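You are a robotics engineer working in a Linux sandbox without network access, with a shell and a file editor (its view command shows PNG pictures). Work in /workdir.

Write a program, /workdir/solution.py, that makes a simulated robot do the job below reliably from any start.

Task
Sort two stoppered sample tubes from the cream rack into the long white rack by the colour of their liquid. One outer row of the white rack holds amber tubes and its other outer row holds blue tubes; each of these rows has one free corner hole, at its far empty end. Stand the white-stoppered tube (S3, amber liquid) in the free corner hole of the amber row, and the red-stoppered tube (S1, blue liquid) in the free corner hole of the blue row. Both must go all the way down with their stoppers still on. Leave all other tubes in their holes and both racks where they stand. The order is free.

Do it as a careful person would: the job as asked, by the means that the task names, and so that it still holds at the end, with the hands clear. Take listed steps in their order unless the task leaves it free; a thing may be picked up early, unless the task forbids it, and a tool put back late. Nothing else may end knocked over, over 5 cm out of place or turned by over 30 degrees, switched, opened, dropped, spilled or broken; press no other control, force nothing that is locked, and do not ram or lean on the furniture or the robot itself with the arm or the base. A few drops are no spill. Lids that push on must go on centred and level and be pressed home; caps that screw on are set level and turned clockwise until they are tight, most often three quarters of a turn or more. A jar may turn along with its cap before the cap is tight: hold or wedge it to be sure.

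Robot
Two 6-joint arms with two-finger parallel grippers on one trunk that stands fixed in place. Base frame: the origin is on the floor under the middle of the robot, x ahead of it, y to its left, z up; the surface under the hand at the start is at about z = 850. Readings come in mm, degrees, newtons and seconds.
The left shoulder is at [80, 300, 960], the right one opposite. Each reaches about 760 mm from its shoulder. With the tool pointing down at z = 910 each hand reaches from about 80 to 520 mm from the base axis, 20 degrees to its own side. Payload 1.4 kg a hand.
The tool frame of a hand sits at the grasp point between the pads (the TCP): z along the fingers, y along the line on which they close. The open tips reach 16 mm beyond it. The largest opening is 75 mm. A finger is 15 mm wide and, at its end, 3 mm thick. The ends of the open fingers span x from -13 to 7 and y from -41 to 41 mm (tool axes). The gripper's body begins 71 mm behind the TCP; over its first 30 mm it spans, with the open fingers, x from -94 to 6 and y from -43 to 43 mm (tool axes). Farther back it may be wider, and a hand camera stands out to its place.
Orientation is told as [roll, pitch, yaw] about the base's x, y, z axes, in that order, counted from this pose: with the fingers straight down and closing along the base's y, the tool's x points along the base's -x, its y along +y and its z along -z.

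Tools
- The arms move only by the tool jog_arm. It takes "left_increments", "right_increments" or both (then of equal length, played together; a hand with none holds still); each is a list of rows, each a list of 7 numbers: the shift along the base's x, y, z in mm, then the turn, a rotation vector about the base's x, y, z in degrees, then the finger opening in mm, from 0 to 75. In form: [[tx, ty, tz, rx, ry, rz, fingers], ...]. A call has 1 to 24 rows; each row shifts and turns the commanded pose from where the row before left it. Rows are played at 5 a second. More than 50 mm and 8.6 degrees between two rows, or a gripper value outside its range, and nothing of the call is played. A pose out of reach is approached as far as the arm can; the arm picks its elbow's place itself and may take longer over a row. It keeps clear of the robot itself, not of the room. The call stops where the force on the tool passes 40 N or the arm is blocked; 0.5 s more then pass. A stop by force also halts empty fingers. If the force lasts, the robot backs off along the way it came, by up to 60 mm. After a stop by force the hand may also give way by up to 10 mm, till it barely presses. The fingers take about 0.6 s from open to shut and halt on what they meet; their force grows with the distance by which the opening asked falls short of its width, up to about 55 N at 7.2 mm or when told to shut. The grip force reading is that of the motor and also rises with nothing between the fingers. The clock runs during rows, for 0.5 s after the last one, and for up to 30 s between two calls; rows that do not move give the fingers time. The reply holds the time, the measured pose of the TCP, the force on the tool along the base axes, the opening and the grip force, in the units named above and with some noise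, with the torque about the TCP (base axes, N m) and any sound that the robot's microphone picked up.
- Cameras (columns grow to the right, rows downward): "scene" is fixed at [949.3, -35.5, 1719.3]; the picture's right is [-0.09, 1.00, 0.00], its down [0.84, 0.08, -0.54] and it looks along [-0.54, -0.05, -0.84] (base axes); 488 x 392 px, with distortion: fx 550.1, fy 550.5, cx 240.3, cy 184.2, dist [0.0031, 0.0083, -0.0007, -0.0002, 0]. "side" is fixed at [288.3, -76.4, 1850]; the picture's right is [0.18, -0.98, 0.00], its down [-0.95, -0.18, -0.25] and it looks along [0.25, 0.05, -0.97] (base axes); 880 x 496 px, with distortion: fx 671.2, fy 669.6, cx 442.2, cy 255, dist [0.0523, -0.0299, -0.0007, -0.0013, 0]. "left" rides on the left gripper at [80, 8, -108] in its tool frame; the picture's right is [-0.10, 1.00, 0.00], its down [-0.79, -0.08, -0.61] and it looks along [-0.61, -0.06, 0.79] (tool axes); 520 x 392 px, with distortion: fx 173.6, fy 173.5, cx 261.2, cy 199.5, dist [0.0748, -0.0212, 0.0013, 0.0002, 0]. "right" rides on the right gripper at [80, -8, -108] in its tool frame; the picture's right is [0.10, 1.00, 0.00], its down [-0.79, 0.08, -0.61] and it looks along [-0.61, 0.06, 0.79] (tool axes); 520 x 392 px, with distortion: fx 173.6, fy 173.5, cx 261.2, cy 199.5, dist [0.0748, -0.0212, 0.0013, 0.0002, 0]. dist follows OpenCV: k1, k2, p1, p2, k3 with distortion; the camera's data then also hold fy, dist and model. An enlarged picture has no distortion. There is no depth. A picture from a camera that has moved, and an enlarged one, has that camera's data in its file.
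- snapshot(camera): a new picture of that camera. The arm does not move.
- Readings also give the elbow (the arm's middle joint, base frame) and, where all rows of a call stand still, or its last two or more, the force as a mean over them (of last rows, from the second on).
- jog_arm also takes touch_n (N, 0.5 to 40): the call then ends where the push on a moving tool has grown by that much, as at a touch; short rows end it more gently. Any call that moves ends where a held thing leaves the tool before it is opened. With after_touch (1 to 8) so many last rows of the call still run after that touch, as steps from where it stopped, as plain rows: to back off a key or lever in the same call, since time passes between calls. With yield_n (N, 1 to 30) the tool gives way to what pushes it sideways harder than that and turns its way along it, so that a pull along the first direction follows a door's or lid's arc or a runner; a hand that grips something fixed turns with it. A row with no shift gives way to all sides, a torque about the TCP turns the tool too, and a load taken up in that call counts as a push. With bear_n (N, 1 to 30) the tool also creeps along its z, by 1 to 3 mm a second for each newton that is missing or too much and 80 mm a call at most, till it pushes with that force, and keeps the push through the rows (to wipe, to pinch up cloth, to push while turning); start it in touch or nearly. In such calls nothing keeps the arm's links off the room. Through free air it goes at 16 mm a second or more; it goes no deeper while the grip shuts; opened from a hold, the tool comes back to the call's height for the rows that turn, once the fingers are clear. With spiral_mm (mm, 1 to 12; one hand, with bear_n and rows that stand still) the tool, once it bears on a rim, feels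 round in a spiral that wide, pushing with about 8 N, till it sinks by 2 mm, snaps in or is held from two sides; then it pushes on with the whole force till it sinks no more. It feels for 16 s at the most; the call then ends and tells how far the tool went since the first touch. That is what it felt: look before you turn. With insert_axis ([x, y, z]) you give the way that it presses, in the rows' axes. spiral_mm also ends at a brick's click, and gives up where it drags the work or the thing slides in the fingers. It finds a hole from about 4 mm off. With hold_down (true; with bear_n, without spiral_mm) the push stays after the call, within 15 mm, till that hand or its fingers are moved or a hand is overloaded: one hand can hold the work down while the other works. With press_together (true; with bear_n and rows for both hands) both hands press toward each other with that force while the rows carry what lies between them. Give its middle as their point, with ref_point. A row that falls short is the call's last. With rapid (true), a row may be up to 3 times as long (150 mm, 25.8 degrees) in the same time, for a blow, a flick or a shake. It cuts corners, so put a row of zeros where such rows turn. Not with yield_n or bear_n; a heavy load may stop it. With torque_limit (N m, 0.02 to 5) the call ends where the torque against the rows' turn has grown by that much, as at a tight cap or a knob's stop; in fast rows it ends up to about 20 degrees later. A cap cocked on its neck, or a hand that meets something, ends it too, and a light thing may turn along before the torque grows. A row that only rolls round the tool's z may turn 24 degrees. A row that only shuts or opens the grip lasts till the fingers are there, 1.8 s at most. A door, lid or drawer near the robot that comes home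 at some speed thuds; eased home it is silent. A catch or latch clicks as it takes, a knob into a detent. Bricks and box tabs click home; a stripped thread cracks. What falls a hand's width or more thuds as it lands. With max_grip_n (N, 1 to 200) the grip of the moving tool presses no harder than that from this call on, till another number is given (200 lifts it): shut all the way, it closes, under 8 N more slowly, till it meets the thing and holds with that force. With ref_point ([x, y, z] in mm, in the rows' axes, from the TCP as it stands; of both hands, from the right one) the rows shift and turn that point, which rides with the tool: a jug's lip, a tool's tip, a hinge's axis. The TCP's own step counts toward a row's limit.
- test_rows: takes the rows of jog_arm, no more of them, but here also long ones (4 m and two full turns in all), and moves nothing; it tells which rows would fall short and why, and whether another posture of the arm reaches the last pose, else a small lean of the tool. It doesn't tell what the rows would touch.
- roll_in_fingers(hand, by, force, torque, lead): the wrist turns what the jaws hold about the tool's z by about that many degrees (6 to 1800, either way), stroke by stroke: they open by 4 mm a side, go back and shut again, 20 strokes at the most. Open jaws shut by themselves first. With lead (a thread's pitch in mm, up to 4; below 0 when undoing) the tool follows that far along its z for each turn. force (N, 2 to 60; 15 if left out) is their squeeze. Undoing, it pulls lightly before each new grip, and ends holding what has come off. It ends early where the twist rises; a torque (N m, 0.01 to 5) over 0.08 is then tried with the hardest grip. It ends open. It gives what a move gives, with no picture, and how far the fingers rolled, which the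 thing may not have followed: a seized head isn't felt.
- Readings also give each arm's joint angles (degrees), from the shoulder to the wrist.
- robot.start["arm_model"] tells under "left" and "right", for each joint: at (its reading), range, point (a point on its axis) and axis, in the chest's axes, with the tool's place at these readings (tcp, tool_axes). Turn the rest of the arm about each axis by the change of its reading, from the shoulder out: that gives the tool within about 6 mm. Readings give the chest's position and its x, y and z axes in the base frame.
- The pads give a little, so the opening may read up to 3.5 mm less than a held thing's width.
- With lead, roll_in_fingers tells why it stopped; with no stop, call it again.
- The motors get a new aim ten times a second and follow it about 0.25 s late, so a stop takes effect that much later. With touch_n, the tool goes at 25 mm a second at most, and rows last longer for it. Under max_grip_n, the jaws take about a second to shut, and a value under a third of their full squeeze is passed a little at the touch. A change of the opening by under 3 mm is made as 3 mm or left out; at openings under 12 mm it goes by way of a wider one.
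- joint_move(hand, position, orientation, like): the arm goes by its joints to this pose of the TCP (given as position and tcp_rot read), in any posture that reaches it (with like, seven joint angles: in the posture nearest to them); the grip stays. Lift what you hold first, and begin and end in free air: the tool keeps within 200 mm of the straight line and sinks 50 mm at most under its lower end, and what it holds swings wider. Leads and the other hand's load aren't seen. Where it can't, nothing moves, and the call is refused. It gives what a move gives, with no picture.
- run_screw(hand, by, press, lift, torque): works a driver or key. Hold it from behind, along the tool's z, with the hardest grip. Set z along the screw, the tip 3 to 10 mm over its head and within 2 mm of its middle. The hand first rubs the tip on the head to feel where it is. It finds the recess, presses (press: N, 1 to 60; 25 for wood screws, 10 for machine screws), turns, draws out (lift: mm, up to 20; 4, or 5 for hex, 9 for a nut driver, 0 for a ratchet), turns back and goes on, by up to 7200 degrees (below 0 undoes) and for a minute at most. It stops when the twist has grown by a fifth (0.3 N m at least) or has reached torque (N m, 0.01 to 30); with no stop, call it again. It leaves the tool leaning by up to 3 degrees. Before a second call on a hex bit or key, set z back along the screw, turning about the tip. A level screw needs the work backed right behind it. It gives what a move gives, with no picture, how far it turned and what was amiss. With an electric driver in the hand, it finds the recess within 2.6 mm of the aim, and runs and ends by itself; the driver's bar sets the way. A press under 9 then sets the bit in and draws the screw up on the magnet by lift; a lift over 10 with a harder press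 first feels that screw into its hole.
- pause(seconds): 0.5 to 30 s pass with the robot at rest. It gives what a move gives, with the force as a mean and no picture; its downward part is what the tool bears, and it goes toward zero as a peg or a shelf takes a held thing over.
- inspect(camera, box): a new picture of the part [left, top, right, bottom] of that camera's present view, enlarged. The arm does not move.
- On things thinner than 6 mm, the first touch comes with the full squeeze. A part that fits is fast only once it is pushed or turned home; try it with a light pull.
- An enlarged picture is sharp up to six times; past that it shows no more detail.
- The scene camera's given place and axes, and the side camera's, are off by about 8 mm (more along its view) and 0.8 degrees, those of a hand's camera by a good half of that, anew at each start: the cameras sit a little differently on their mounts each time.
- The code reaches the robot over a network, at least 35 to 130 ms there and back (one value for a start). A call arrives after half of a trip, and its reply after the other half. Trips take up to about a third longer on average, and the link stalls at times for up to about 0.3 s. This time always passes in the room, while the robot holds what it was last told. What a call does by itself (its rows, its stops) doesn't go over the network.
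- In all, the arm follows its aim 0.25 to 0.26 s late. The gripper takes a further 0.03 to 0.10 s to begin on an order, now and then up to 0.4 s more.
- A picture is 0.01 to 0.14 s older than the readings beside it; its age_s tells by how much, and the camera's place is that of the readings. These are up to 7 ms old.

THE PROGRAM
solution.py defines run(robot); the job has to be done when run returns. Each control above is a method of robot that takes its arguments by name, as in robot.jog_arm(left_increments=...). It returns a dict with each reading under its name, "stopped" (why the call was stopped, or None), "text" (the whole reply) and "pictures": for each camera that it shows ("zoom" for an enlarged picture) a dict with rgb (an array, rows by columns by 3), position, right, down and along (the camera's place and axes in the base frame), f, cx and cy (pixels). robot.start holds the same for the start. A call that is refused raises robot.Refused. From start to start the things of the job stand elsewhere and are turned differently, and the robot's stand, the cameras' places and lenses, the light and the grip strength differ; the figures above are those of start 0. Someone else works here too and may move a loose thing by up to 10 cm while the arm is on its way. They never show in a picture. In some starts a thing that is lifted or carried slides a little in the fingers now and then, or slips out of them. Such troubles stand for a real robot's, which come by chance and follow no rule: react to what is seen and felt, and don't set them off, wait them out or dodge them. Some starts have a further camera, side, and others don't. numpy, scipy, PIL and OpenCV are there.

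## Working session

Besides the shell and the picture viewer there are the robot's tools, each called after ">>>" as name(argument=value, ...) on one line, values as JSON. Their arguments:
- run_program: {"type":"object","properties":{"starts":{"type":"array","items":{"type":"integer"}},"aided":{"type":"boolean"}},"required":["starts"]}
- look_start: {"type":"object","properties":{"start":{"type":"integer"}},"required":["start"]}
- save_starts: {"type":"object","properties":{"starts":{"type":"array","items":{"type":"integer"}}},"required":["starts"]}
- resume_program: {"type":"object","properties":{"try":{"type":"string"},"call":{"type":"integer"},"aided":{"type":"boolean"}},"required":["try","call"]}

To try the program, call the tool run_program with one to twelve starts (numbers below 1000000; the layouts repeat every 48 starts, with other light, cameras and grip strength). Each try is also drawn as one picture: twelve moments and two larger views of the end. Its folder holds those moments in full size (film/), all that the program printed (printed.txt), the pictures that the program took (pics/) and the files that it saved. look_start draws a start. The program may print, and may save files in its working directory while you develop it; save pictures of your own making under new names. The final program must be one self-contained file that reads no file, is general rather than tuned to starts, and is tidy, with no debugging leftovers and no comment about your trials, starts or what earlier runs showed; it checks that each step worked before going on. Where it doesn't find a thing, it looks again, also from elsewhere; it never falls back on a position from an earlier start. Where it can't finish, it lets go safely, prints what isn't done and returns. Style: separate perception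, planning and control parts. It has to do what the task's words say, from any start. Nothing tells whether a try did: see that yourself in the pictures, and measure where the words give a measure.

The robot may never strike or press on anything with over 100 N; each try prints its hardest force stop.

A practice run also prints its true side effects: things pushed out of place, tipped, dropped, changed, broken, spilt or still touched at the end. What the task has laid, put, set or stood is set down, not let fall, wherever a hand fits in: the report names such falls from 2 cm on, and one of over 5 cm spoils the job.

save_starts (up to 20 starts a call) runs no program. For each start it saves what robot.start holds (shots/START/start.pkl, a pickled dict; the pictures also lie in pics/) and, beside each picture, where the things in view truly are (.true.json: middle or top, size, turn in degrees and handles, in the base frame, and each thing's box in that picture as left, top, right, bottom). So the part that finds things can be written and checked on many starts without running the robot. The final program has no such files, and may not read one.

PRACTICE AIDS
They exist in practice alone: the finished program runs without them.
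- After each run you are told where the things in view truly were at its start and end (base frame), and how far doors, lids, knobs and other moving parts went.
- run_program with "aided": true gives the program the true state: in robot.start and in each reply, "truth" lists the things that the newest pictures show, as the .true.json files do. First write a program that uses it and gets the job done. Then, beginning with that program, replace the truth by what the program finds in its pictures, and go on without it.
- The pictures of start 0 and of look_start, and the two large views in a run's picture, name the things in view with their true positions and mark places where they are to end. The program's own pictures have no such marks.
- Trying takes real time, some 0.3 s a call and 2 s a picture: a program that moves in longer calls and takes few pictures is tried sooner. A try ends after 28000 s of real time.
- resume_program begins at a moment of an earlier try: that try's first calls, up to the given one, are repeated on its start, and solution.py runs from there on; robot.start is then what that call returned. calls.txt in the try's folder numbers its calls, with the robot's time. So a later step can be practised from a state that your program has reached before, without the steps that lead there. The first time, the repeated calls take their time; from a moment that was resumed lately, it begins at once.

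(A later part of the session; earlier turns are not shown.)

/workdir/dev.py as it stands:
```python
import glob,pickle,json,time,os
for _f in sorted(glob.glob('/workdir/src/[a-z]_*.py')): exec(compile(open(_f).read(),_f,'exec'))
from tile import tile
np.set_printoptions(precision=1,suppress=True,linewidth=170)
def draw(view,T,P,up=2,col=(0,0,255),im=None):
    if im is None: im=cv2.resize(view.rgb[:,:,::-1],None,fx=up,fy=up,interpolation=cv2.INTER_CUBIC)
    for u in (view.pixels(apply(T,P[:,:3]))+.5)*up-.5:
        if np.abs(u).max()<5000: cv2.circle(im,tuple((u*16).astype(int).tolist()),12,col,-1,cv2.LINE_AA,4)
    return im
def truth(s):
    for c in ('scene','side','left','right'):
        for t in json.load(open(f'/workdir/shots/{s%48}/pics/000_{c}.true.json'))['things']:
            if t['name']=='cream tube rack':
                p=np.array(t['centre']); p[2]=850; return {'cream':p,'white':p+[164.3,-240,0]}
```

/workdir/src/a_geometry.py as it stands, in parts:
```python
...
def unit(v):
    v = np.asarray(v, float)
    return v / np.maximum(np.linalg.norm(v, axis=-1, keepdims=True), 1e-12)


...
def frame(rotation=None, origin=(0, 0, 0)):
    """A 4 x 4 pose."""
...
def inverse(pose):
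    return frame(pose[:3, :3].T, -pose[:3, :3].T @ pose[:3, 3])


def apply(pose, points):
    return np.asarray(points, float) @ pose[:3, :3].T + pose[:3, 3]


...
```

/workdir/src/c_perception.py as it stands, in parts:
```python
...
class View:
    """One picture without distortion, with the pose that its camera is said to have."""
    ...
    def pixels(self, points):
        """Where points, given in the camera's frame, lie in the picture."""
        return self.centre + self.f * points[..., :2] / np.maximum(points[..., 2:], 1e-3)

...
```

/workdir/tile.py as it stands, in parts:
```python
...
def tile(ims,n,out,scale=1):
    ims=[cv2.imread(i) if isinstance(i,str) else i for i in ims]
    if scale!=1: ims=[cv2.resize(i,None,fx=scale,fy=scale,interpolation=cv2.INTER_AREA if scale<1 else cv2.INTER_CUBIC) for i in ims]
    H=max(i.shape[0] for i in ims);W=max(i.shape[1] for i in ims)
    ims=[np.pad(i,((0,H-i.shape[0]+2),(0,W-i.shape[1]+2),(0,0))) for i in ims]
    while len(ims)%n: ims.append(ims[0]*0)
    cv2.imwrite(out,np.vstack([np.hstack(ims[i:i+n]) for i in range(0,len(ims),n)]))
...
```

```bash
cd /workdir; cat src/c_perception.py src/d_kinematics.py src/f_control.py
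```

```text
# ----------------------------------------------------------------------------- perception

def ramp(value, low, high):
    return np.clip((value - low) / (high - low), 0, 1)


def sample(image, pixels):
    """Values of an image at any array of (u, v) places; zero outside it."""
    flat = np.asarray(pixels, np.float32).reshape(-1, 2)
    padded = np.zeros((-(-max(len(flat), 1) // 1024) * 1024, 2), np.float32)
    padded[:len(flat)] = np.clip(flat, -1e4, 1e4)
    values = cv2.remap(image, padded.reshape(-1, 1024, 2), None, cv2.INTER_LINEAR)
    return values.reshape((-1,) + image.shape[2:])[:len(flat)].reshape(pixels.shape[:-1] + image.shape[2:])


def log_gradients(rgb, blur):
    image = np.log(cv2.GaussianBlur(rgb.astype(np.float32), (0, 0), blur) + 25)
    return [cv2.Sobel(image, cv2.CV_32F, dx, 1 - dx) * (blur / 8) for dx in (1, 0)]


def orientation_field(gx, gy):
    """Edge direction as (cos 2a, sin 2a), of length near one on any clear edge, dark or light."""
    xx, yy, xy = (gx * gx).sum(-1), (gy * gy).sum(-1), (gx * gy).sum(-1)
    return np.dstack([xx - yy, 2 * xy]) / (xx + yy + 0.018 ** 2)[..., None]


class View:
    """One picture without distortion, with the pose that its camera is said to have."""

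    def __init__(self, picture):
        self.rgb = np.ascontiguousarray(picture["rgb"])
        self.size = np.array(self.rgb.shape[1::-1])
        self.f = float(picture["f"])
        self.centre = np.array([picture["cx"], picture["cy"]], float)
        self.pose = frame(np.c_[picture["right"], picture["down"], picture["along"]], picture["position"])
        if "dist" in picture:
            matrix = np.array([[self.f, 0, self.centre[0]], [0, picture["fy"], self.centre[1]], [0, 0, 1]])
            wanted = matrix.copy()
            wanted[1, 1] = self.f
            self.rgb = cv2.undistort(self.rgb, matrix, np.array(picture["dist"], float), None, wanted)
        self.gx, self.gy = log_gradients(self.rgb, 0.9)
        self.field = orientation_field(self.gx, self.gy)
        red, green, blue = np.moveaxis(np.log(cv2.GaussianBlur(self.rgb.astype(np.float32), (0, 0), 0.7) + 12), -1, 0)
        self.colours = np.dstack([
            ramp(blue - np.maximum(red, green), 0.15, 0.45),
            ramp(red - green, 0.22, 0.38) * ramp(green - blue, 0.12, 0.3),
            ramp(red - green, 0.5, 0.8) * ramp(green - blue, 0.4, 0.2)])

    def pixels(self, points):
        """Where points, given in the camera's frame, lie in the picture."""
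        return self.centre + self.f * points[..., :2] / np.maximum(points[..., 2:], 1e-3)

    def inside(self, pixels, margin=3):
        return ((pixels >= margin) & (pixels <= self.size - 1 - margin)).all(-1)

    def outline(self, pose, edges):
        """Pixels and unit normals of edge samples of a thing with this pose in the camera's frame."""
        points = apply(pose, edges[:, :3])
        pixels = self.pixels(points)
        along = unit(self.pixels(points + 0.1 * edges[:, 3:] @ pose[:3, :3].T) - pixels)
        return pixels, along[:, ::-1] * (-1, 1)

    def nearest_edges(self, pixels, normals, reach):
        """For each pixel, how far along its normal the best edge lies, and that edge's clearness (0 to 1)."""
        steps = np.linspace(-reach - 0.7, reach + 0.7, 2 * int(np.ceil(reach * 1.4)) + 3)
        places = pixels[:, None] + steps[:, None] * normals[:, None]
        gx, gy = sample(self.gx, places), sample(self.gy, places)
        nx, ny = normals[:, None, :1], normals[:, None, 1:]
        across = np.linalg.norm(gx * nx + gy * ny, axis=-1)
        along = np.linalg.norm(gx * ny - gy * nx, axis=-1)
        middle = across[:, 1:-1]
        peak = (middle >= across[:, :-2]) & (middle > across[:, 2:]) & (middle > 2 * along[:, 1:-1])
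        clearness = peak * middle ** 2 / (middle ** 2 + 0.015 ** 2)
        best = (clearness * np.exp(-1.2 * (steps[1:-1] / reach) ** 2)).argmax(1)
        rows = np.arange(len(pixels))
        a, b, c = (across[rows, best + i] for i in range(3))
        fraction = np.clip(0.5 * (a - c) / np.minimum(a - 2 * b + c, -1e-9), -0.5, 0.5)
        return steps[best + 1] + fraction * (steps[1] - steps[0]), clearness[rows, best] * self.inside(pixels)


def doubled(normals):
    return np.stack([normals[..., 0] ** 2 - normals[..., 1] ** 2, 2 * normals[..., 0] * normals[..., 1]], -1)


class RackFit:
    """Fits a rack to one picture. Its poses take rack points into the camera's frame."""

    def __init__(self, view, rack, pose, covered=None):
        self.view, self.rack = view, rack
        eye = inverse(pose)[:3, 3]
        pixels = view.pixels(apply(pose, rack.edges[:, :3]))
        margin = -0.15 * view.size[0]
        shown = ~rack.hidden(rack.edges[:, :3], eye) & view.inside(pixels, margin)
        if covered is not None:
            shown &= ~covered(rack.edges[:, :3], eye)
        self.edges, self.is_rim = rack.edges[shown], rack.is_rim[shown]
        facing = rack.marks[:, :3] + 5.5 * unit((eye - rack.marks[:, :3]) * (1, 1, 0))
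        self.marks = np.c_[facing, rack.marks[:, 3:]][~rack.hidden(facing, eye, by_tubes=False)]
        self.middle = self.edges[:, :3].mean(0) if len(self.edges) else np.zeros(3)
        self.scale = view.f / max(apply(pose, self.middle)[2], 50)      # pixels per mm

    def colour_score(self, colours, pixels):
        """How well the colours at the marks' pixels (last but one axis) agree with the marks."""
        weights = self.marks[:, 4]
        values = sample(colours, pixels)[..., np.arange(len(weights)), self.marks[:, 3].astype(int)]
        return values @ weights / max((weights > 0).sum(), 1)

    def score(self, pose):
        """Share of the edges that are found where this pose puts them, and the colours' agreement."""
        pixels, normals = self.view.outline(pose, self.edges)
        inside = self.view.inside(pixels)
        agreement = (sample(self.view.field, pixels) * doubled(normals)).sum(1) * inside
        edges = agreement.sum() / max(inside.sum(), 0.6 * len(inside), 60)
        return edges + 0.25 * self.colour_score(self.view.colours, self.view.pixels(apply(pose, self.marks[:, :3])))

    def refine(self, pose, reaches, spread=(15.0, 0.06), every=1):
        """Pulls the model's edges onto the picture's; spread (mm, rad) is how far the pose may be off."""
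        view, edges = self.view, self.edges[::every]
        trust = np.where(self.is_rim[::every], 1.0, 0.5)
        prior = np.diag(np.repeat(1 / np.square(spread), 3))
        moved = np.zeros(6)
        for reach in reaches:
            reach = max(reach * self.scale, 1.5)
            pixels, normals = view.outline(pose, edges)
            gaps, clearness = view.nearest_edges(pixels, normals, reach)
            points, centre = apply(pose, edges[:, :3]), apply(pose, self.middle)
            depth = np.maximum(points[:, 2:], 1.0)
            slope = np.c_[normals, -(normals * points[:, :2] / depth).sum(1)] * view.f / depth
            jacobian = np.c_[slope, np.cross(points - centre, slope)]
            step = np.zeros(6)
            for width in (reach / 1.5, reach / 3, reach / 4):
                weights = trust * clearness / (1 + ((gaps - jacobian @ step) / width) ** 2) / (3 * reach) ** 2 * 4
                information = jacobian.T @ (jacobian * weights[:, None]) + prior
                step = np.linalg.solve(information, jacobian.T @ (weights * gaps) - prior @ moved)
            pose, moved = nudge(step, centre) @ pose, moved + step
        return pose

    def guesses(self, pose, swing, count):
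        """The likeliest poses if the camera is turned by up to swing and stands a little elsewhere."""
        view, edges = self.view, self.edges[::max(1, len(self.edges) // 260)]
        field = cv2.GaussianBlur(view.field, (0, 0), max(1.1 * self.scale, 0.8))
        colours = cv2.GaussianBlur(view.colours, (0, 0), max(2.0 * self.scale, 0.8))
        centre = apply(pose, self.middle)
        sight = unit(centre)
        side = unit(np.cross(sight, (0, 1, 0)))
        axes = np.array([side, np.cross(sight, side), sight])
        half = int(np.ceil(swing * np.linalg.norm(centre) / 2.2))
        grid = np.stack(np.meshgrid(*[np.linspace(-swing, swing, 2 * half + 1)] * 2), -1)
        pans = Rotation.from_rotvec(grid.reshape(-1, 2) @ axes[:2]).as_matrix().astype(np.float32)
        variants = [np.zeros(4)]
        if swing > 0.04:
            variants += [np.array(v) for v in itertools.product((-.04, .04), (-.04, .04), (-.04, 0, .04), (-.03, .03))]
        found = []
        for variant in variants:
            start = nudge(np.r_[variant[3] * centre, variant[:3] @ axes], centre) @ pose
            wanted = doubled(view.outline(start, edges)[1]).astype(np.float32)
            points = apply(start, np.r_[edges[:, :3], self.marks[:, :3]]).astype(np.float32)
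            pixels = view.pixels(points @ pans.transpose(0, 2, 1))
            scores = sample(field, pixels[:, :len(edges)]).reshape(len(pans), -1) @ wanted.ravel() / len(edges)
            scores = (scores + 0.15 * self.colour_score(colours, pixels[:, len(edges):])).reshape(grid.shape[:2])
            peaks = np.flatnonzero(scores == ndimage.maximum_filter(scores, 3))
            found += [(scores.flat[i], frame(pans[i].astype(float)) @ start)
                      for i in peaks[np.argsort(-scores.flat[peaks])[:3]]]
        return [pose for _, pose in sorted(found, key=lambda entry: -entry[0])[:count]]


def fit_rack(view, rack, pose, swing, covered=None):
    """The rack's pose in the camera's frame, near the given one, and the score of that fit."""
    fit = RackFit(view, rack, pose, covered)
    if len(fit.edges) < 60:
        return pose, 0.0
    starts = fit.guesses(pose, swing, 10 if swing > 0.04 else 3) if swing else [pose]
    every = max(1, len(fit.edges) // 500)
    best = max((fit.refine(start, (3, 3, 2, 2, 1.2), every=every) for start in starts), key=fit.score)
    fit = RackFit(view, rack, best, covered)
    while swing:
        shifts = [(0, side * rack.pitch[1], 0) for side in (-1, 1)] + [(side * rack.pitch[0], 0, 0) for side in (-1, 1)]
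        rival = max((fit.refine(best @ frame(None, shift), (2, 1.2), every=every) for shift in shifts), key=fit.score)
        if fit.score(rival) < fit.score(best) + 0.005:
            break
        best = rival
    fit = RackFit(view, rack, best, covered)
    best = fit.refine(best, (2, 1.5, 1.0, 0.8, 0.6))
    return best, fit.score(best)


def standing(pose):
    """The nearest pose of a thing that stands level on the table."""
    yaw = np.arctan2(pose[1, 0] - pose[0, 1], pose[0, 0] + pose[1, 1])
    return frame(turn(yaw * UP), (*pose[:2, 3], TABLE_Z))


def scan_table(view, rack, count, area=((200, -520), (1000, 680)), cell=2.0):
    """Likely places of a rack anywhere on the table: matches its top plate in a view from above."""
    x, y = (np.arange(low, high, cell) for low, high in zip(*area))
    plane = np.stack(np.broadcast_arrays(x[None], y[:, None], TABLE_Z + rack.top), -1)
    pixels = view.pixels(apply(inverse(view.pose), plane))
    field = orientation_field(*log_gradients(sample(view.rgb, pixels), 0.6))
    field *= ndimage.binary_erosion(view.inside(pixels), iterations=2)[..., None]
    spectrum = fft.fft2(field[..., 0] + 1j * field[..., 1])
    edges = rack.edges[np.abs(rack.edges[:, 2] - rack.top) < 0.01]
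    best, best_yaw = np.full(field.shape[:2], -1.0), np.zeros(field.shape[:2])
    for yaw in np.arange(0, np.pi, 1.6 * cell / rack.size[1]):
        spin = turn(yaw * UP)[:2, :2]
        columns, rows = np.rint(edges[:, :2] @ spin.T / cell).astype(int).T
        template = np.zeros(field.shape[:2], np.complex64)
        np.add.at(template, (rows, columns), -((edges[:, 3:5] @ spin.T) @ (1, 1j)) ** 2)
        match = fft.ifft2(spectrum * np.conj(fft.fft2(template))).real / len(edges)
        best_yaw[match > best] = yaw
        best = np.maximum(best, match)
    peaks = np.argwhere(best == ndimage.maximum_filter(best, 25))
    peaks = peaks[np.argsort(-best[tuple(peaks.T)])[:count]]
    return [(best[row, column], frame(turn(best_yaw[row, column] * UP), (x[column], y[row], TABLE_Z)))
            for row, column in peaks]


# ----------------------------------------------------------------------------- planning

class Chain:
    """Kinematics of one arm, from the model that the robot gives."""

    def __init__(self, start, hand):
        model = start["arm_model"][hand]
        chest = frame(np.array(start["chest axes"]).T, start["chest position"])
        self.used = [i for i, (low, high) in enumerate(model["range"]) if high > low]
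        self.home = np.radians(model["at"])[self.used]
        self.limits = np.radians(model["range"])[self.used]
        self.points = apply(chest, model["point"])[self.used]
        self.axes = unit(np.array(model["axis"])[self.used] @ chest[:3, :3].T)
        self.tool = chest @ frame(np.array(model["tool_axes"]).T, model["tcp"])
        self.base = self.points[0] * (1, 1, 0)

    def forward(self, joints):
        """The tool's pose, the Jacobian, and a point on each joint's axis."""
        pose, points, axes = np.eye(4), np.empty((6, 3)), np.empty((6, 3))
        for i, angle in enumerate(joints - self.home):
            points[i], axes[i] = apply(pose, self.points[i]), pose[:3, :3] @ self.axes[i]
            pose = pose @ nudge(np.r_[0, 0, 0, self.axes[i] * angle], self.points[i])
        pose = pose @ self.tool
        return pose, np.r_[np.cross(axes, pose[:3, 3] - points).T, axes.T], points

    def pose(self, joints):
        return self.forward(joints)[0]

    def solve(self, pose, joints):
        """Joint angles for a pose, from a first guess, and how far (mm) they fall short of it."""
        weights = np.repeat([1.0, 200.0], 3)
        low, high = self.limits.T + [[0.03], [-0.03]]
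        low[2] = STRAIGHTEST_ELBOW
        for _ in range(40):
            reached, jacobian, _ = self.forward(joints)
            error = difference(pose, reached) * weights
            if np.abs(error).max() < 0.02:
                break
            jacobian = jacobian * weights[:, None]
            step = np.linalg.solve(jacobian.T @ jacobian + 4 * np.eye(6), jacobian.T @ error)
            moved = np.clip(joints + step * min(1, 0.4 / np.abs(step).max()), low, high)
            if np.abs(moved - joints).max() < 1e-5:
                break
            joints = moved
        return joints, np.linalg.norm(error)

    def bearing(self, point):
        """Direction (degrees) of a point from the arm's upright axis."""
        return np.degrees(np.arctan2(point[1] - self.base[1], point[0] - self.base[0]))

    def sweep(self, a, b, shift=25.0, swing=5.0):
        """Poses from a (left out) to b, on an arc round the arm's upright axis."""
        spins = [nudge(np.r_[0, 0, 0, np.radians(self.bearing(pose[:3, 3])) * UP], self.base) for pose in (a, b)]
        near, far = inverse(spins[0]) @ a, inverse(spins[1]) @ b
        whole, local = difference(b, a), difference(far, near)
        spin = turn_vector(spins[1][:3, :3] @ spins[0][:3, :3].T)
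        count = int(np.ceil(max(np.linalg.norm(whole[:3]) / shift, np.degrees(np.linalg.norm(whole[3:])) / swing, 1)))
        return [nudge(np.r_[0, 0, 0, spin * t], self.base) @ spins[0] @ nudge(local * t, near[:3, 3]) @ near
                for t in np.arange(1, count + 1) / count]


STRAIGHTEST_ELBOW = np.radians(20.0)


# ----------------------------------------------------------------------------- control

class Trouble(Exception):
    """A step didn't work out."""


class Arm:
    """Drives one arm. Its poses are as the motors read them."""

    def __init__(self, robot, hand):
        self.robot, self.hand = robot, hand
        self.chain = Chain(robot.start, hand)
        self.read(robot.start)
        self.command, self.opening = self.pose, 75.0

    def read(self, reply):
        roll, pitch, yaw = reply[self.hand + "_tcp_rot"]
        self.pose = frame(tool_rotation(-pitch, yaw, roll), reply[self.hand + "_position"])
        self.joints = np.radians(reply[self.hand + "_joint angles"])[self.chain.used]
        self.width = reply[self.hand + "_gripper_width"]
        self.force = np.array(reply[self.hand + "_wrist_force"])

    def play(self, commands, **options):
        """Commands these poses one after the other and reads where the arm got to."""
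        steps = [difference(b, a) for a, b in zip([self.command, *commands], commands)]
        rows = [[*map(float, step[:3]), *map(float, np.degrees(step[3:])), float(self.opening)] for step in steps]
        for first in range(0, len(rows), 24):
            reply = self.robot.jog_arm(**{self.hand + "_increments": rows[first:first + 24]}, **options)
            self.read(reply)
            if reply["stopped"]:
                self.command = self.pose
                raise Trouble(f"the {self.hand} arm was stopped: {reply['stopped']}")
        self.command = commands[-1]

    def go(self, pose, **options):
        self.play(self.chain.sweep(self.command, pose), **options)

    def set_opening(self, opening, **options):
        self.opening = opening
        self.play([self.command] * 3, **options)
```

```bash
cd /workdir; cat exp5.py; cat tile.py; cat shots/0/pics/000_scene.true.json | head -c 5000
```

```text
import pickle,time
def run(robot):
    out={}
    R,L=Arm(robot,'right'),Arm(robot,'left')
    for a in (R,L): a.go(frame(a.pose[:3,:3],a.pose[:3,3]+[0,0,90]))
    def shot(cam,box,tag): out[tag]=(robot.inspect(camera=cam,box=box)['pictures']['zoom'],R.pose,L.pose,R.width)
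    def at(cam,P,z):
        pic=robot.snapshot(camera=cam)['pictures'][cam]; v=View(pic); u=v.pixels(apply(inverse(v.pose),P)); h=v.size/z/2; u=np.clip(u,h,v.size-h); return [*map(float,u-h),*map(float,u+h)]
    p=frame(tool_rotation(90,28),[480,-76,1150]); R.go(p); R.set_opening(24)
    for k,ang in (('top',0),('prof',90)):
        c=np.array([288,-76,1850.]); v=unit(p[:3,3]-c)
        q=p@frame(turn([0,0,np.radians(ang)])); R.go(q)
        shot('side',at('side',apply(q,[0,0,-70]),2.3),k)
        shot('side',at('side',apply(q,[0,0,-20]),6),k+'z')
    R.go(p)
    for a in (R,L):
        a.go(frame(tool_rotation(75,0),a.chain.base+[480,0,1150]))
        for w in (75,50,24,12):
            a.set_opening(w); out[f'own{a.hand}{w}']=(robot.inspect(camera=a.hand,box=[190,150,330,250])['pictures']['zoom'],a.pose,None,a.width)
    pickle.dump(out,open('out.pkl','wb'))
import cv2,sys,numpy as np
def tile(ims,n,out,scale=1):
    ims=[cv2.imread(i) if isinstance(i,str) else i for i in ims]
    if scale!=1: ims=[cv2.resize(i,None,fx=scale,fy=scale,interpolation=cv2.INTER_AREA if scale<1 else cv2.INTER_CUBIC) for i in ims]
    H=max(i.shape[0] for i in ims);W=max(i.shape[1] for i in ims)
    ims=[np.pad(i,((0,H-i.shape[0]+2),(0,W-i.shape[1]+2),(0,0))) for i in ims]
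    while len(ims)%n: ims.append(ims[0]*0)
    cv2.imwrite(out,np.vstack([np.hstack(ims[i:i+n]) for i in range(0,len(ims),n)]))
if __name__=='__main__': tile(sys.argv[4:],int(sys.argv[2]),sys.argv[1],float(sys.argv[3]))
{"time_s": 0.0, "things": [{"name": "sample tube", "centre": [487.0, 111.0, 905.0], "size": [12.0, 12.0, 100.0], "yaw": -90.0, "tilt": 1, "foot_top_z": [855.0, 955.0], "box": [352, 212, 364, 237]}, {"name": "white rack back row hole 15", "top": [697.0, -249.0, 887.0], "size": [14.0, 14.0], "yaw": -90.0}, {"name": "sample tube", "centre": [487.0, 163.0, 905.0], "size": [12.0, 12.0, 100.0], "yaw": -90.0, "tilt": 1, "foot_top_z": [855.0, 955.0], "box": [383, 213, 395, 239]}, {"name": "white rack front row hole 1", "top": [631.0, -37.0, 887.0], "size": [14.0, 14.0], "yaw": -90.0}, {"name": "tube stopper", "centre": [487.0, 163.0, 957.0], "size": [14.0, 14.0, 19.0], "yaw": -90.0, "tilt": 1, "foot_top_z": [947.0, 966.0], "box": [389, 206, 400, 217]}, {"name": "glass test tube", "centre": [512.0, 136.0, 905.0], "size": [12.0, 12.0, 100.0], "yaw": -90.0, "tilt": 1, "foot_top_z": [855.0, 955.0], "box": [367, 222, 381, 251]}, {"name": "tube stopper", "centre": [487.0, 111.0, 957.0], "size": [14.0, 14.0, 19.0], "yaw": -90.0, "tilt": 1, "foot_top_z": [947.0, 966.0], "box": [357, 203, 367, 215]}, {"name": "cream tube rack", "centre": [500.0, 97.0, 881.0], "size": [168.0, 66.0, 62.0], "yaw": -90.0, "tilt": 0, "foot_top_z": [850.0, 912.0], "box": [295, 209, 400, 266]}, {"name": "glass test tube", "centre": [512.0, 85.0, 905.0], "size": [12.0, 12.0, 100.0], "yaw": -90.0, "tilt": 1, "foot_top_z": [855.0, 955.0], "box": [337, 218, 349, 249]}, {"name": "glass test tube", "centre": [633.0, -249.0, 937.0], "size": [12.0, 12.0, 100.0], "yaw": -90.0, "tilt": 1, "foot_top_z": [887.0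, 988.0], "box": [119, 262, 137, 293]}, {"name": "glass test tube", "centre": [633.0, -234.0, 937.0], "size": [12.0, 12.0, 100.0], "yaw": -90.0, "tilt": 1, "foot_top_z": [887.0, 988.0], "box": [128, 263, 146, 293]}, {"name": "glass test tube", "centre": [633.0, -219.0, 937.0], "size": [12.0, 12.0, 100.0], "yaw": -90.0, "tilt": 1, "foot_top_z": [887.0, 988.0], "box": [139, 264, 155, 295]}, {"name": "glass test tube", "centre": [633.0, -204.0, 937.0], "size": [12.0, 12.0, 100.0], "yaw": -90.0, "tilt": 1, "foot_top_z": [887.0, 988.0], "box": [149, 264, 164, 296]}, {"name": "glass test tube", "centre": [632.0, -188.0, 937.0], "size": [12.0, 12.0, 100.0], "yaw": -90.0, "tilt": 1, "foot_top_z": [887.0, 988.0], "box": [159, 265, 174, 296]}, {"name": "glass test tube", "centre": [632.0, -173.0, 937.0], "size": [12.0, 12.0, 100.0], "yaw": -90.0, "tilt": 1, "foot_top_z": [887.0, 988.0], "box": [169, 266, 183, 297]}, {"name": "glass test tube", "centre": [632.0, -158.0, 937.0], "size": [12.0, 12.0, 100.0], "yaw": -90.0, "tilt": 1, "foot_top_z": [887.0, 988.0], "box": [180, 268, 193, 298]}]}
```

View /workdir/start0/pics/000_scene.png

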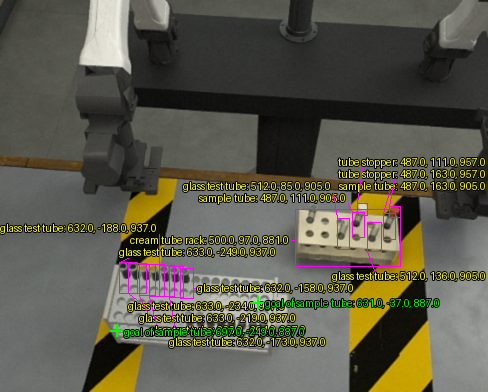

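```bash
cd /workdir; cat > t1.py <<'E'
from dev import *
o=pickle.load(open('runs/009_start0/out.pkl','rb'))
ims=[]
for h in ('right','left'):
  for w in (75,24,12):
    pic,pose,_,wd=o[f'own{h}{w}']; v=View(pic); T=inverse(v.pose)@pose
    P=np.array([[x,s*wd/2,z] for s in(-1,1) for x,z in ((7,16),(-5,16),(7,0),(7,-10),(7,-20),(7,-30))])
    ims.append(draw(v,T,P,up=1)); print(h,w,wd,inverse(T)[:3,3],v.f)
tile(ims,3,'v/a.png')
E
python3 t1.py
```

```text
right 75 75.0 [  79.3   -8.8 -108.3] 652.1
right 24 24.0 [  79.5   -8.5 -108.3] 652.1
right 12 12.0 [  79.5   -8.5 -108.3] 652.1
left 75 75.0 [  79.7    8.2 -107.9] 652.1
left 24 24.0 [  79.7    8.4 -107.9] 652.1
left 12 12.0 [  79.8    8.4 -107.8] 652.1
```

View /workdir/v/a.png

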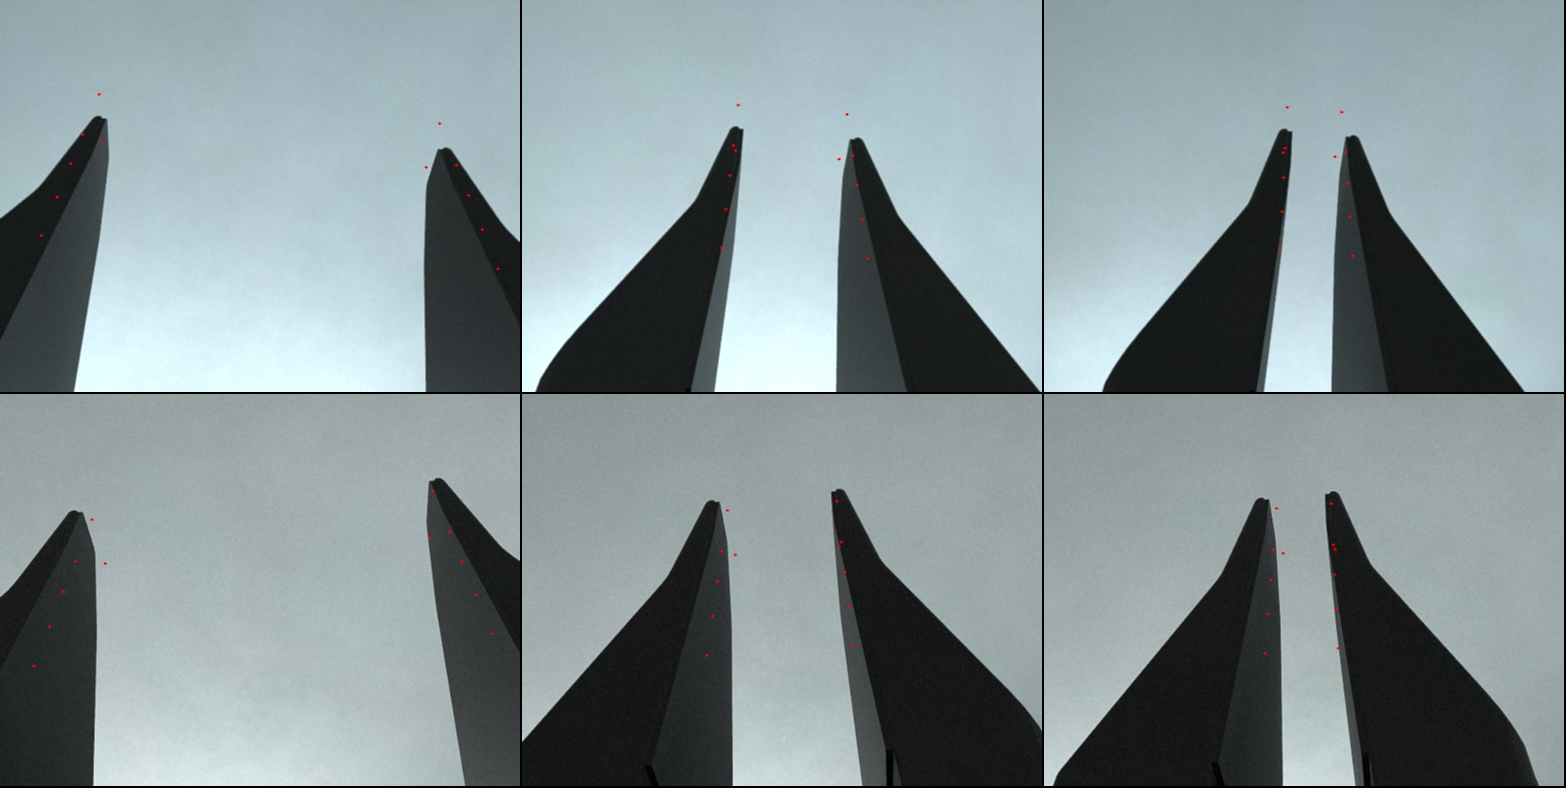

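```bash
cd /workdir; cat > t2.py <<'E'
from dev import *
rows=[]
for s in range(40):
    c=truth(s)['cream'][:2]
    def d(p,b): v=c+p-np.array([60,b]); return f"{np.hypot(*v):4.0f}/{np.degrees(np.arctan2(v[1],v[0])):3.0f}"
    rows.append((min(np.hypot(*(c+[197,-346]-[60,b])) for b in (300,-300)),f"{s:2d} c {c[0]:4.0f} {c[1]:4.0f} | S3 R {d([-13,14],-300)} L {d([-13,14],300)} amber R {d([197,-346],-300)} L {d([197,-346],300)} | S1 R {d([-13,66],-300)} L {d([-13,66],300)} blue R {d([131,-134],-300)} L {d([131,-134],300)}"))
for r in sorted(rows): print(r[1])
st=pickle.load(open('shots/0/start.pkl','rb')); print(st['arm_model']['right'])
E
python3 t2.py
```

```text
13 c  379  190 | S3 R  590/ 59 L  321/-17 amber R  536/ 16 L  689/-41 | S1 R  635/ 61 L  309/ -8 blue R  574/ 38 L  512/-28
 9 c  396  140 | S3 R  557/ 55 L  354/-24 amber R  541/ 10 L  735/-44 | S1 R  600/ 57 L  336/-16 blue R  558/ 33 L  552/-32
33 c  387  190 | S3 R  594/ 58 L  328/-17 amber R  543/ 15 L  695/-41 | S1 R  639/ 61 L  317/ -8 blue R  580/ 38 L  519/-28
21 c  408  190 | S3 R  605/ 56 L  348/-16 amber R  564/ 15 L  711/-40 | S1 R  649/ 59 L  338/ -7 blue R  597/ 37 L  538/-27
 4 c  450   63 | S3 R  533/ 45 L  438/-31 amber R  587/  2 L  827/-45 | S1 R  571/ 49 L  414/-24 blue R  569/ 24 L  640/-35
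10 c  450  104 | S3 R  563/ 48 L  419/-26 amber R  590/  6 L  799/-43 | S1 R  603/ 51 L  399/-19 blue R  587/ 27 L  617/-32
15 c  450  117 | S3 R  573/ 49 L  413/-24 amber R  591/  7 L  790/-42 | S1 R  613/ 52 L  395/-17 blue R  593/ 29 L  610/-31
18 c  450  119 | S3 R  574/ 49 L  412/-24 amber R  592/  7 L  789/-42 | S1 R  614/ 52 L  394/-17 blue R  594/ 29 L  609/-31
24 c  450  119 | S3 R  574/ 49 L  412/-24 amber R  592/  7 L  789/-42 | S1 R  614/ 52 L  394/-17 blue R  594/ 29 L  609/-31
20 c  450  122 | S3 R  576/ 49 L  411/-24 amber R  592/  7 L  787/-42 | S1 R  617/ 52 L  393/-17 blue R  595/ 29 L  607/-31
28 c  450  126 | S3 R  579/ 49 L  410/-23 amber R  592/  8 L  784/-42 | S1 R  620/ 53 L  392/-16 blue R  597/ 29 L  605/-31
22 c  450  132 | S3 R  584/ 50 L  407/-22 amber R  593/  8 L  780/-41 | S1 R  625/ 53 L  391/-15 blue R  600/ 30 L  602/-30
 8 c  450  142 | S3 R  592/ 50 L  404/-21 amber R  595/  9 L  774/-41 | S1 R  633/ 53 L  388/-14 blue R  605/ 31 L  597/-29
34 c  450  145 | S3 R  594/ 51 L  403/-21 amber R  595/ 10 L  772/-40 | S1 R  635/ 54 L  387/-13 blue R  607/ 31 L  596/-29
38 c  450  147 | S3 R  596/ 51 L  402/-20 amber R  596/ 10 L  770/-40 | S1 R  637/ 54 L  387/-13 blue R  608/ 31 L  595/-29
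11 c  450  201 | S3 R  638/ 54 L  386/-13 amber R  607/ 15 L  737/-37 | S1 R  681/ 56 L  378/ -5 blue R  637/ 35 L  571/-24
23 c  445  240 | S3 R  667/ 56 L  375/ -7 amber R  613/ 18 L  710/-35 | S1 R  711/ 58 L  372/  1 blue R  657/ 38 L  551/-21
 2 c  450  233 | S3 R  664/ 55 L  381/ -8 amber R  616/ 18 L  718/-35 | S1 R  708/ 58 L  377/ -0 blue R  656/ 37 L  558/-21
14 c  450  247 | S3 R  676/ 56 L  379/ -6 amber R  620/ 19 L  710/-34 | S1 R  720/ 58 L  377/  2 blue R  665/ 38 L  554/-20
19 c  467  190 | S3 R  640/ 52 L  406/-14 amber R  621/ 13 L  757/-37 | S1 R  681/ 55 L  396/ -6 blue R  645/ 33 L  591/-24
36 c  450  262 | S3 R  688/ 57 L  378/ -4 amber R  625/ 20 L  701/-33 | S1 R  732/ 59 L  378/  4 blue R  674/ 39 L  549/-18
 6 c  450  263 | S3 R  689/ 57 L  378/ -3 amber R  626/ 20 L  701/-33 | S1 R  733/ 59 L  378/  4 blue R  675/ 39 L  548/-18
16 c  450  267 | S3 R  693/ 57 L  377/ -3 amber R  627/ 21 L  699/-33 | S1 R  737/ 59 L  378/  5 blue R  677/ 40 L  547/-18
26 c  450  423 | S3 R  828/ 63 L  401/ 20 amber R  698/ 33 L  628/-21 | S1 R  874/ 64 L  422/ 27 blue R  786/ 49 L  521/ -1
25 c  488  140 | S3 R  615/ 48 L  440/-19 amber R  632/  9 L  804/-39 | S1 R  654/ 51 L  426/-13 blue R  637/ 29 L  632/-28
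 0 c  500   97 | S3 R  593/ 44 L  467/-24 amber R  639/  5 L  841/-41 | S1 R  630/ 47 L  448/-18 blue R  629/ 25 L  663/-31
 7 c  450  391 | S3 R  799/ 62 L  391/ 16 amber R  681/ 30 L  640/-23 | S1 R  846/ 64 L  408/ 23 blue R  763/ 47 L  523/ -5
30 c  450  325 | S3 R  742/ 59 L  379/  6 amber R  650/ 25 L  669/-29 | S1 R  787/ 61 L  388/ 14 blue R  716/ 43 L  532/-12
17 c  517   90 | S3 R  600/ 42 L  485/-24 amber R  655/  4 L  858/-40 | S1 R  636/ 46 L  467/-18 blue R  641/ 24 L  681/-30
32 c  450  344 | S3 R  758/ 60 L  381/  9 amber R  658/ 27 L  660/-27 | S1 R  804/ 62 L  393/ 16 blue R  729/ 44 L  529/-10
12 c  500  237 | S3 R  697/ 52 L  430/ -7 amber R  665/ 17 L  757/-33 | S1 R  739/ 55 L  427/  0 blue R  699/ 35 L  604/-19
29 c  543  190 | S3 R  689/ 47 L  480/-12 amber R  695/ 12 L  819/-34 | S1 R  728/ 50 L  472/ -5 blue R  710/ 30 L  661/-22
 3 c  546  190 | S3 R  691/ 47 L  483/-11 amber R  698/ 12 L  821/-34 | S1 R  730/ 50 L  475/ -5 blue R  712/ 30 L  663/-22
39 c  552  190 | S3 R  695/ 46 L  489/-11 amber R  704/ 12 L  826/-33 | S1 R  734/ 49 L  481/ -5 blue R  718/ 30 L  669/-21
35 c  580   90 | S3 R  648/ 39 L  544/-21 amber R  718/  4 L  907/-38 | S1 R  682/ 42 L  527/-16 blue R  700/ 21 L  736/-28
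 1 c  572  190 | S3 R  709/ 45 L  508/-11 amber R  723/ 11 L  843/-33 | S1 R  747/ 48 L  501/ -5 blue R  735/ 29 L  688/-21
31 c  587  240 | S3 R  756/ 47 L  516/ -5 amber R  750/ 15 L  830/-29 | S1 R  795/ 50 L  514/  1 blue R  773/ 32 L  686/-16
 5 c  624   90 | S3 R  683/ 36 L  585/-20 amber R  762/  3 L  942/-36 | S1 R  715/ 40 L  570/-15 blue R  741/ 20 L  775/-26
37 c  621  190 | S3 R  745/ 43 L  556/-10 amber R  772/ 11 L  885/-31 | S1 R  781/ 45 L  550/ -5 blue R  778/ 27 L  734/-19
27 c  625  190 | S3 R  747/ 42 L  560/-10 amber R  775/ 11 L  888/-31 | S1 R  783/ 45 L  554/ -5 blue R  782/ 27 L  738/-19
{'at': [0.25, 26.86, 0.0, 93.41, 60.57, 90.46, -0.27], 'range': [[-148.0, 173.0], [-88.0, 118.0], [0.0, 0.0], [2.0, 175.0], [-88.0, 88.0], [2.0, 178.0], [-118.0, 118.0]], 'point': [[60.0, -300.0, -40.9], [80.0, -299.9, 0.0], [80.0, -299.9, 0.0], [199.3, -299.4, 235.5], [441.1, -298.3, 163.8], [479.5, -298.2, 89.3], [439.5, -298.6, 54.6]], 'axis': [[0.0, 0.0, 1.0], [-0.0044, 1.0, 0.0], [0.0, 0.0, 0.0], [-0.0044, 1.0, 0.0], [-0.0044, 1.0, 0.0], [-0.9999, -0.0044, 0.0146], [-0.0145, -0.0081, -0.9999]], 'slides': [False, False, False, False, False, False, False], 'tcp': [393.6, -300.1, -75.8], 'tool_axes': [[-0.9999, -0.0091, 0.0146], [-0.0092, 0.9999, -0.008], [-0.0145, -0.0081, -0.9999]]}
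```

```bash
cd /workdir; cat t_fit.py | head -40; cat > t3.py <<'E'
from dev import *
o=pickle.load(open('runs/005_start9/out.pkl','rb'))
print(type(o), len(o)); 
print(list(o.keys()) if isinstance(o,dict) else [type(x) for x in o[:3]])
E
python3 t3.py; ls runs/005_start9/pics
```

```text
from dev import *
log,shots=pickle.load(open('runs/005_start9/out.pkl','rb')); tr=truth(9); rng=np.random.default_rng(0)
ims=[]
for tag,cam,pic,*_ in shots:
    v=View(pic); rack=white_rack() if tag[0]=='w' else cream_rack(); o=f'{tag} {cam} f{v.f:.0f}'
    W=frame(None,tr[rack.name])
    for k in range(4):
        off=np.r_[rng.normal(0,15,2),0]*(k>0); t=time.time()
        T,s=fit_rack(v,rack,inverse(v.pose)@frame(None,off)@W,0.16)
        d=difference(W@inverse(T),v.pose); o+=f' | {s:.2f} {d[:3]}'+(f' {np.degrees(d[3:])}' if k==0 else '')
    print(o,round(time.time()-t,1),flush=True)
    if tag in('w2','w4') and 'dist' not in pic: ims.append(draw(v,T,RackFit(v,rack,T).edges)[::-1,::-1])
tile(ims,2,'v/a.png',.85)
<class 'tuple'> 2
[<class 'list'>, <class 'list'>]
000_left.json
000_left.png
000_right.json
000_right.png
000_scene.json
000_scene.png
000_side.json
000_side.png
007_right.json
007_right.png
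008_zoom.json
008_zoom.png
010_right.json
010_right.png
011_zoom.json
011_zoom.png
014_right.json
014_right.png
015_zoom.json
015_zoom.png
017_right.json
017_right.png
018_zoom.json
018_zoom.png
021_right.json
021_right.png
022_zoom.json
022_zoom.png
024_right.json
024_right.png
025_zoom.json
025_zoom.png
029_left.json
029_left.png
030_zoom.json
030_zoom.png
032_left.json
032_left.png
033_zoom.json
033_zoom.png
036_left.json
036_left.png
037_zoom.json
037_zoom.png
039_left.json
039_left.png
040_zoom.json
040_zoom.png
```

```bash
cd /workdir; cat > t3.py <<'E'
from dev import *
log,shots=pickle.load(open('runs/005_start9/out.pkl','rb'))
print([(s[0],s[1]) for s in shots])
ims=[s[2]['rgb'][::-1,::-1,::-1] for s in shots if 'dist' not in s[2]]
tile(ims[:9],3,'v/a.png')
E
python3 t3.py
```

```text
[('w1', 'right'), ('w1', 'right'), ('w2', 'right'), ('w2', 'right'), ('w3', 'right'), ('w3', 'right'), ('w4', 'right'), ('w4', 'right'), ('c1', 'right'), ('c1', 'right'), ('c2', 'right'), ('c2', 'right'), ('c3', 'left'), ('c3', 'left'), ('c4', 'left'), ('c4', 'left'), ('w5', 'left'), ('w5', 'left'), ('w7', 'left'), ('w7', 'left')]
```

View /workdir/v/a.png

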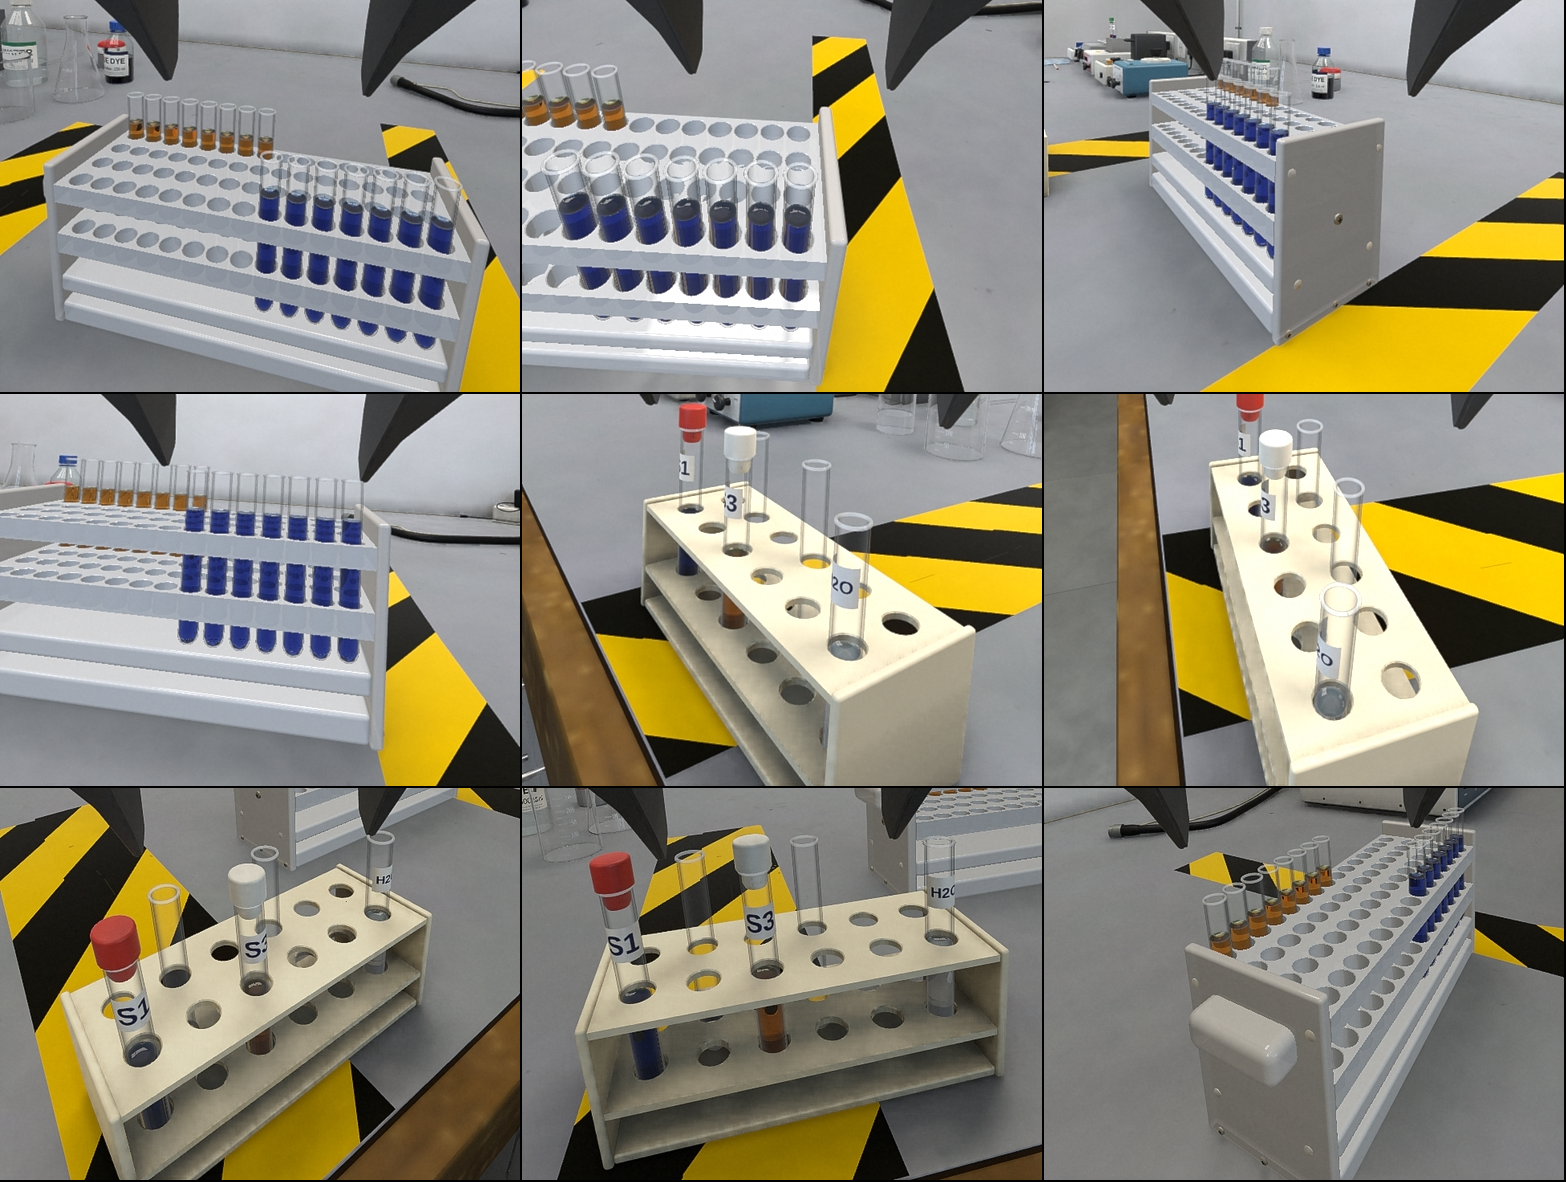

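```bash
cd /workdir; cat > t1.py <<'E'
from dev import *
o=pickle.load(open('runs/009_start0/out.pkl','rb'))
def tips(v,mount,w):
    grey=cv2.GaussianBlur(v.rgb.max(2),(0,0),1.0)
    thr,dark=cv2.threshold(grey,0,1,cv2.THRESH_BINARY_INV+cv2.THRESH_OTSU)
    n,lab,st,_=cv2.connectedComponentsWithStats(dark)
    out=[]
    for s in (-1,1):
        u=v.pixels(apply(inverse(mount),np.array([[7,s*(w/2+1.5),16],[7,s*(w/2+1.5),6]])))
        d=unit(u[0]-u[1]); best=None
        for k in range(1,n):
            if st[k,4]<500: continue
            P=np.argwhere(lab==k)[:,::-1]; h=P@d; t=P[h>h.max()-2.5].mean(0)
            if best is None or np.linalg.norm(t-u[0])<np.linalg.norm(best-u[0]): best=t
        out.append(best)
    return np.array(out)
for h in ('right','left'):
  obs=[]
  for w in (75,50,24,12):
    pic,pose,_,wd=o[f'own{h}{w}']; v=View(pic); m=inverse(pose)@v.pose
    obs.append((v,wd,tips(v,m,wd)))
  def res(p):
    M=frame(m[:3,:3],p[:3]); return np.ravel([v.pixels(apply(inverse(M),np.array([[7,s*(w/2+p[3]),16] for s in(-1,1)])))-t for v,w,t in obs])
  r=optimize.least_squares(res,[80,0,-108,1.5]); print(h,r.x.round(2),r.fun)
E
python3 t1.py
```

```text
right [  87.2  -10.2 -110.8    1.8] [ 0.1  1.2  0.1 -1.6 -0.1  1.   0.3 -1.2 -0.4  0.8  0.1 -0.7  0.1  0.5 -0.3 -0.1]
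left [  78.     9.6 -109.1    1.8] [ 0.  -1.3 -0.1  0.6 -0.  -0.8  0.3  0.8 -0.2 -0.3  0.5  0.4 -0.  -0.3 -0.5  0.7]
```

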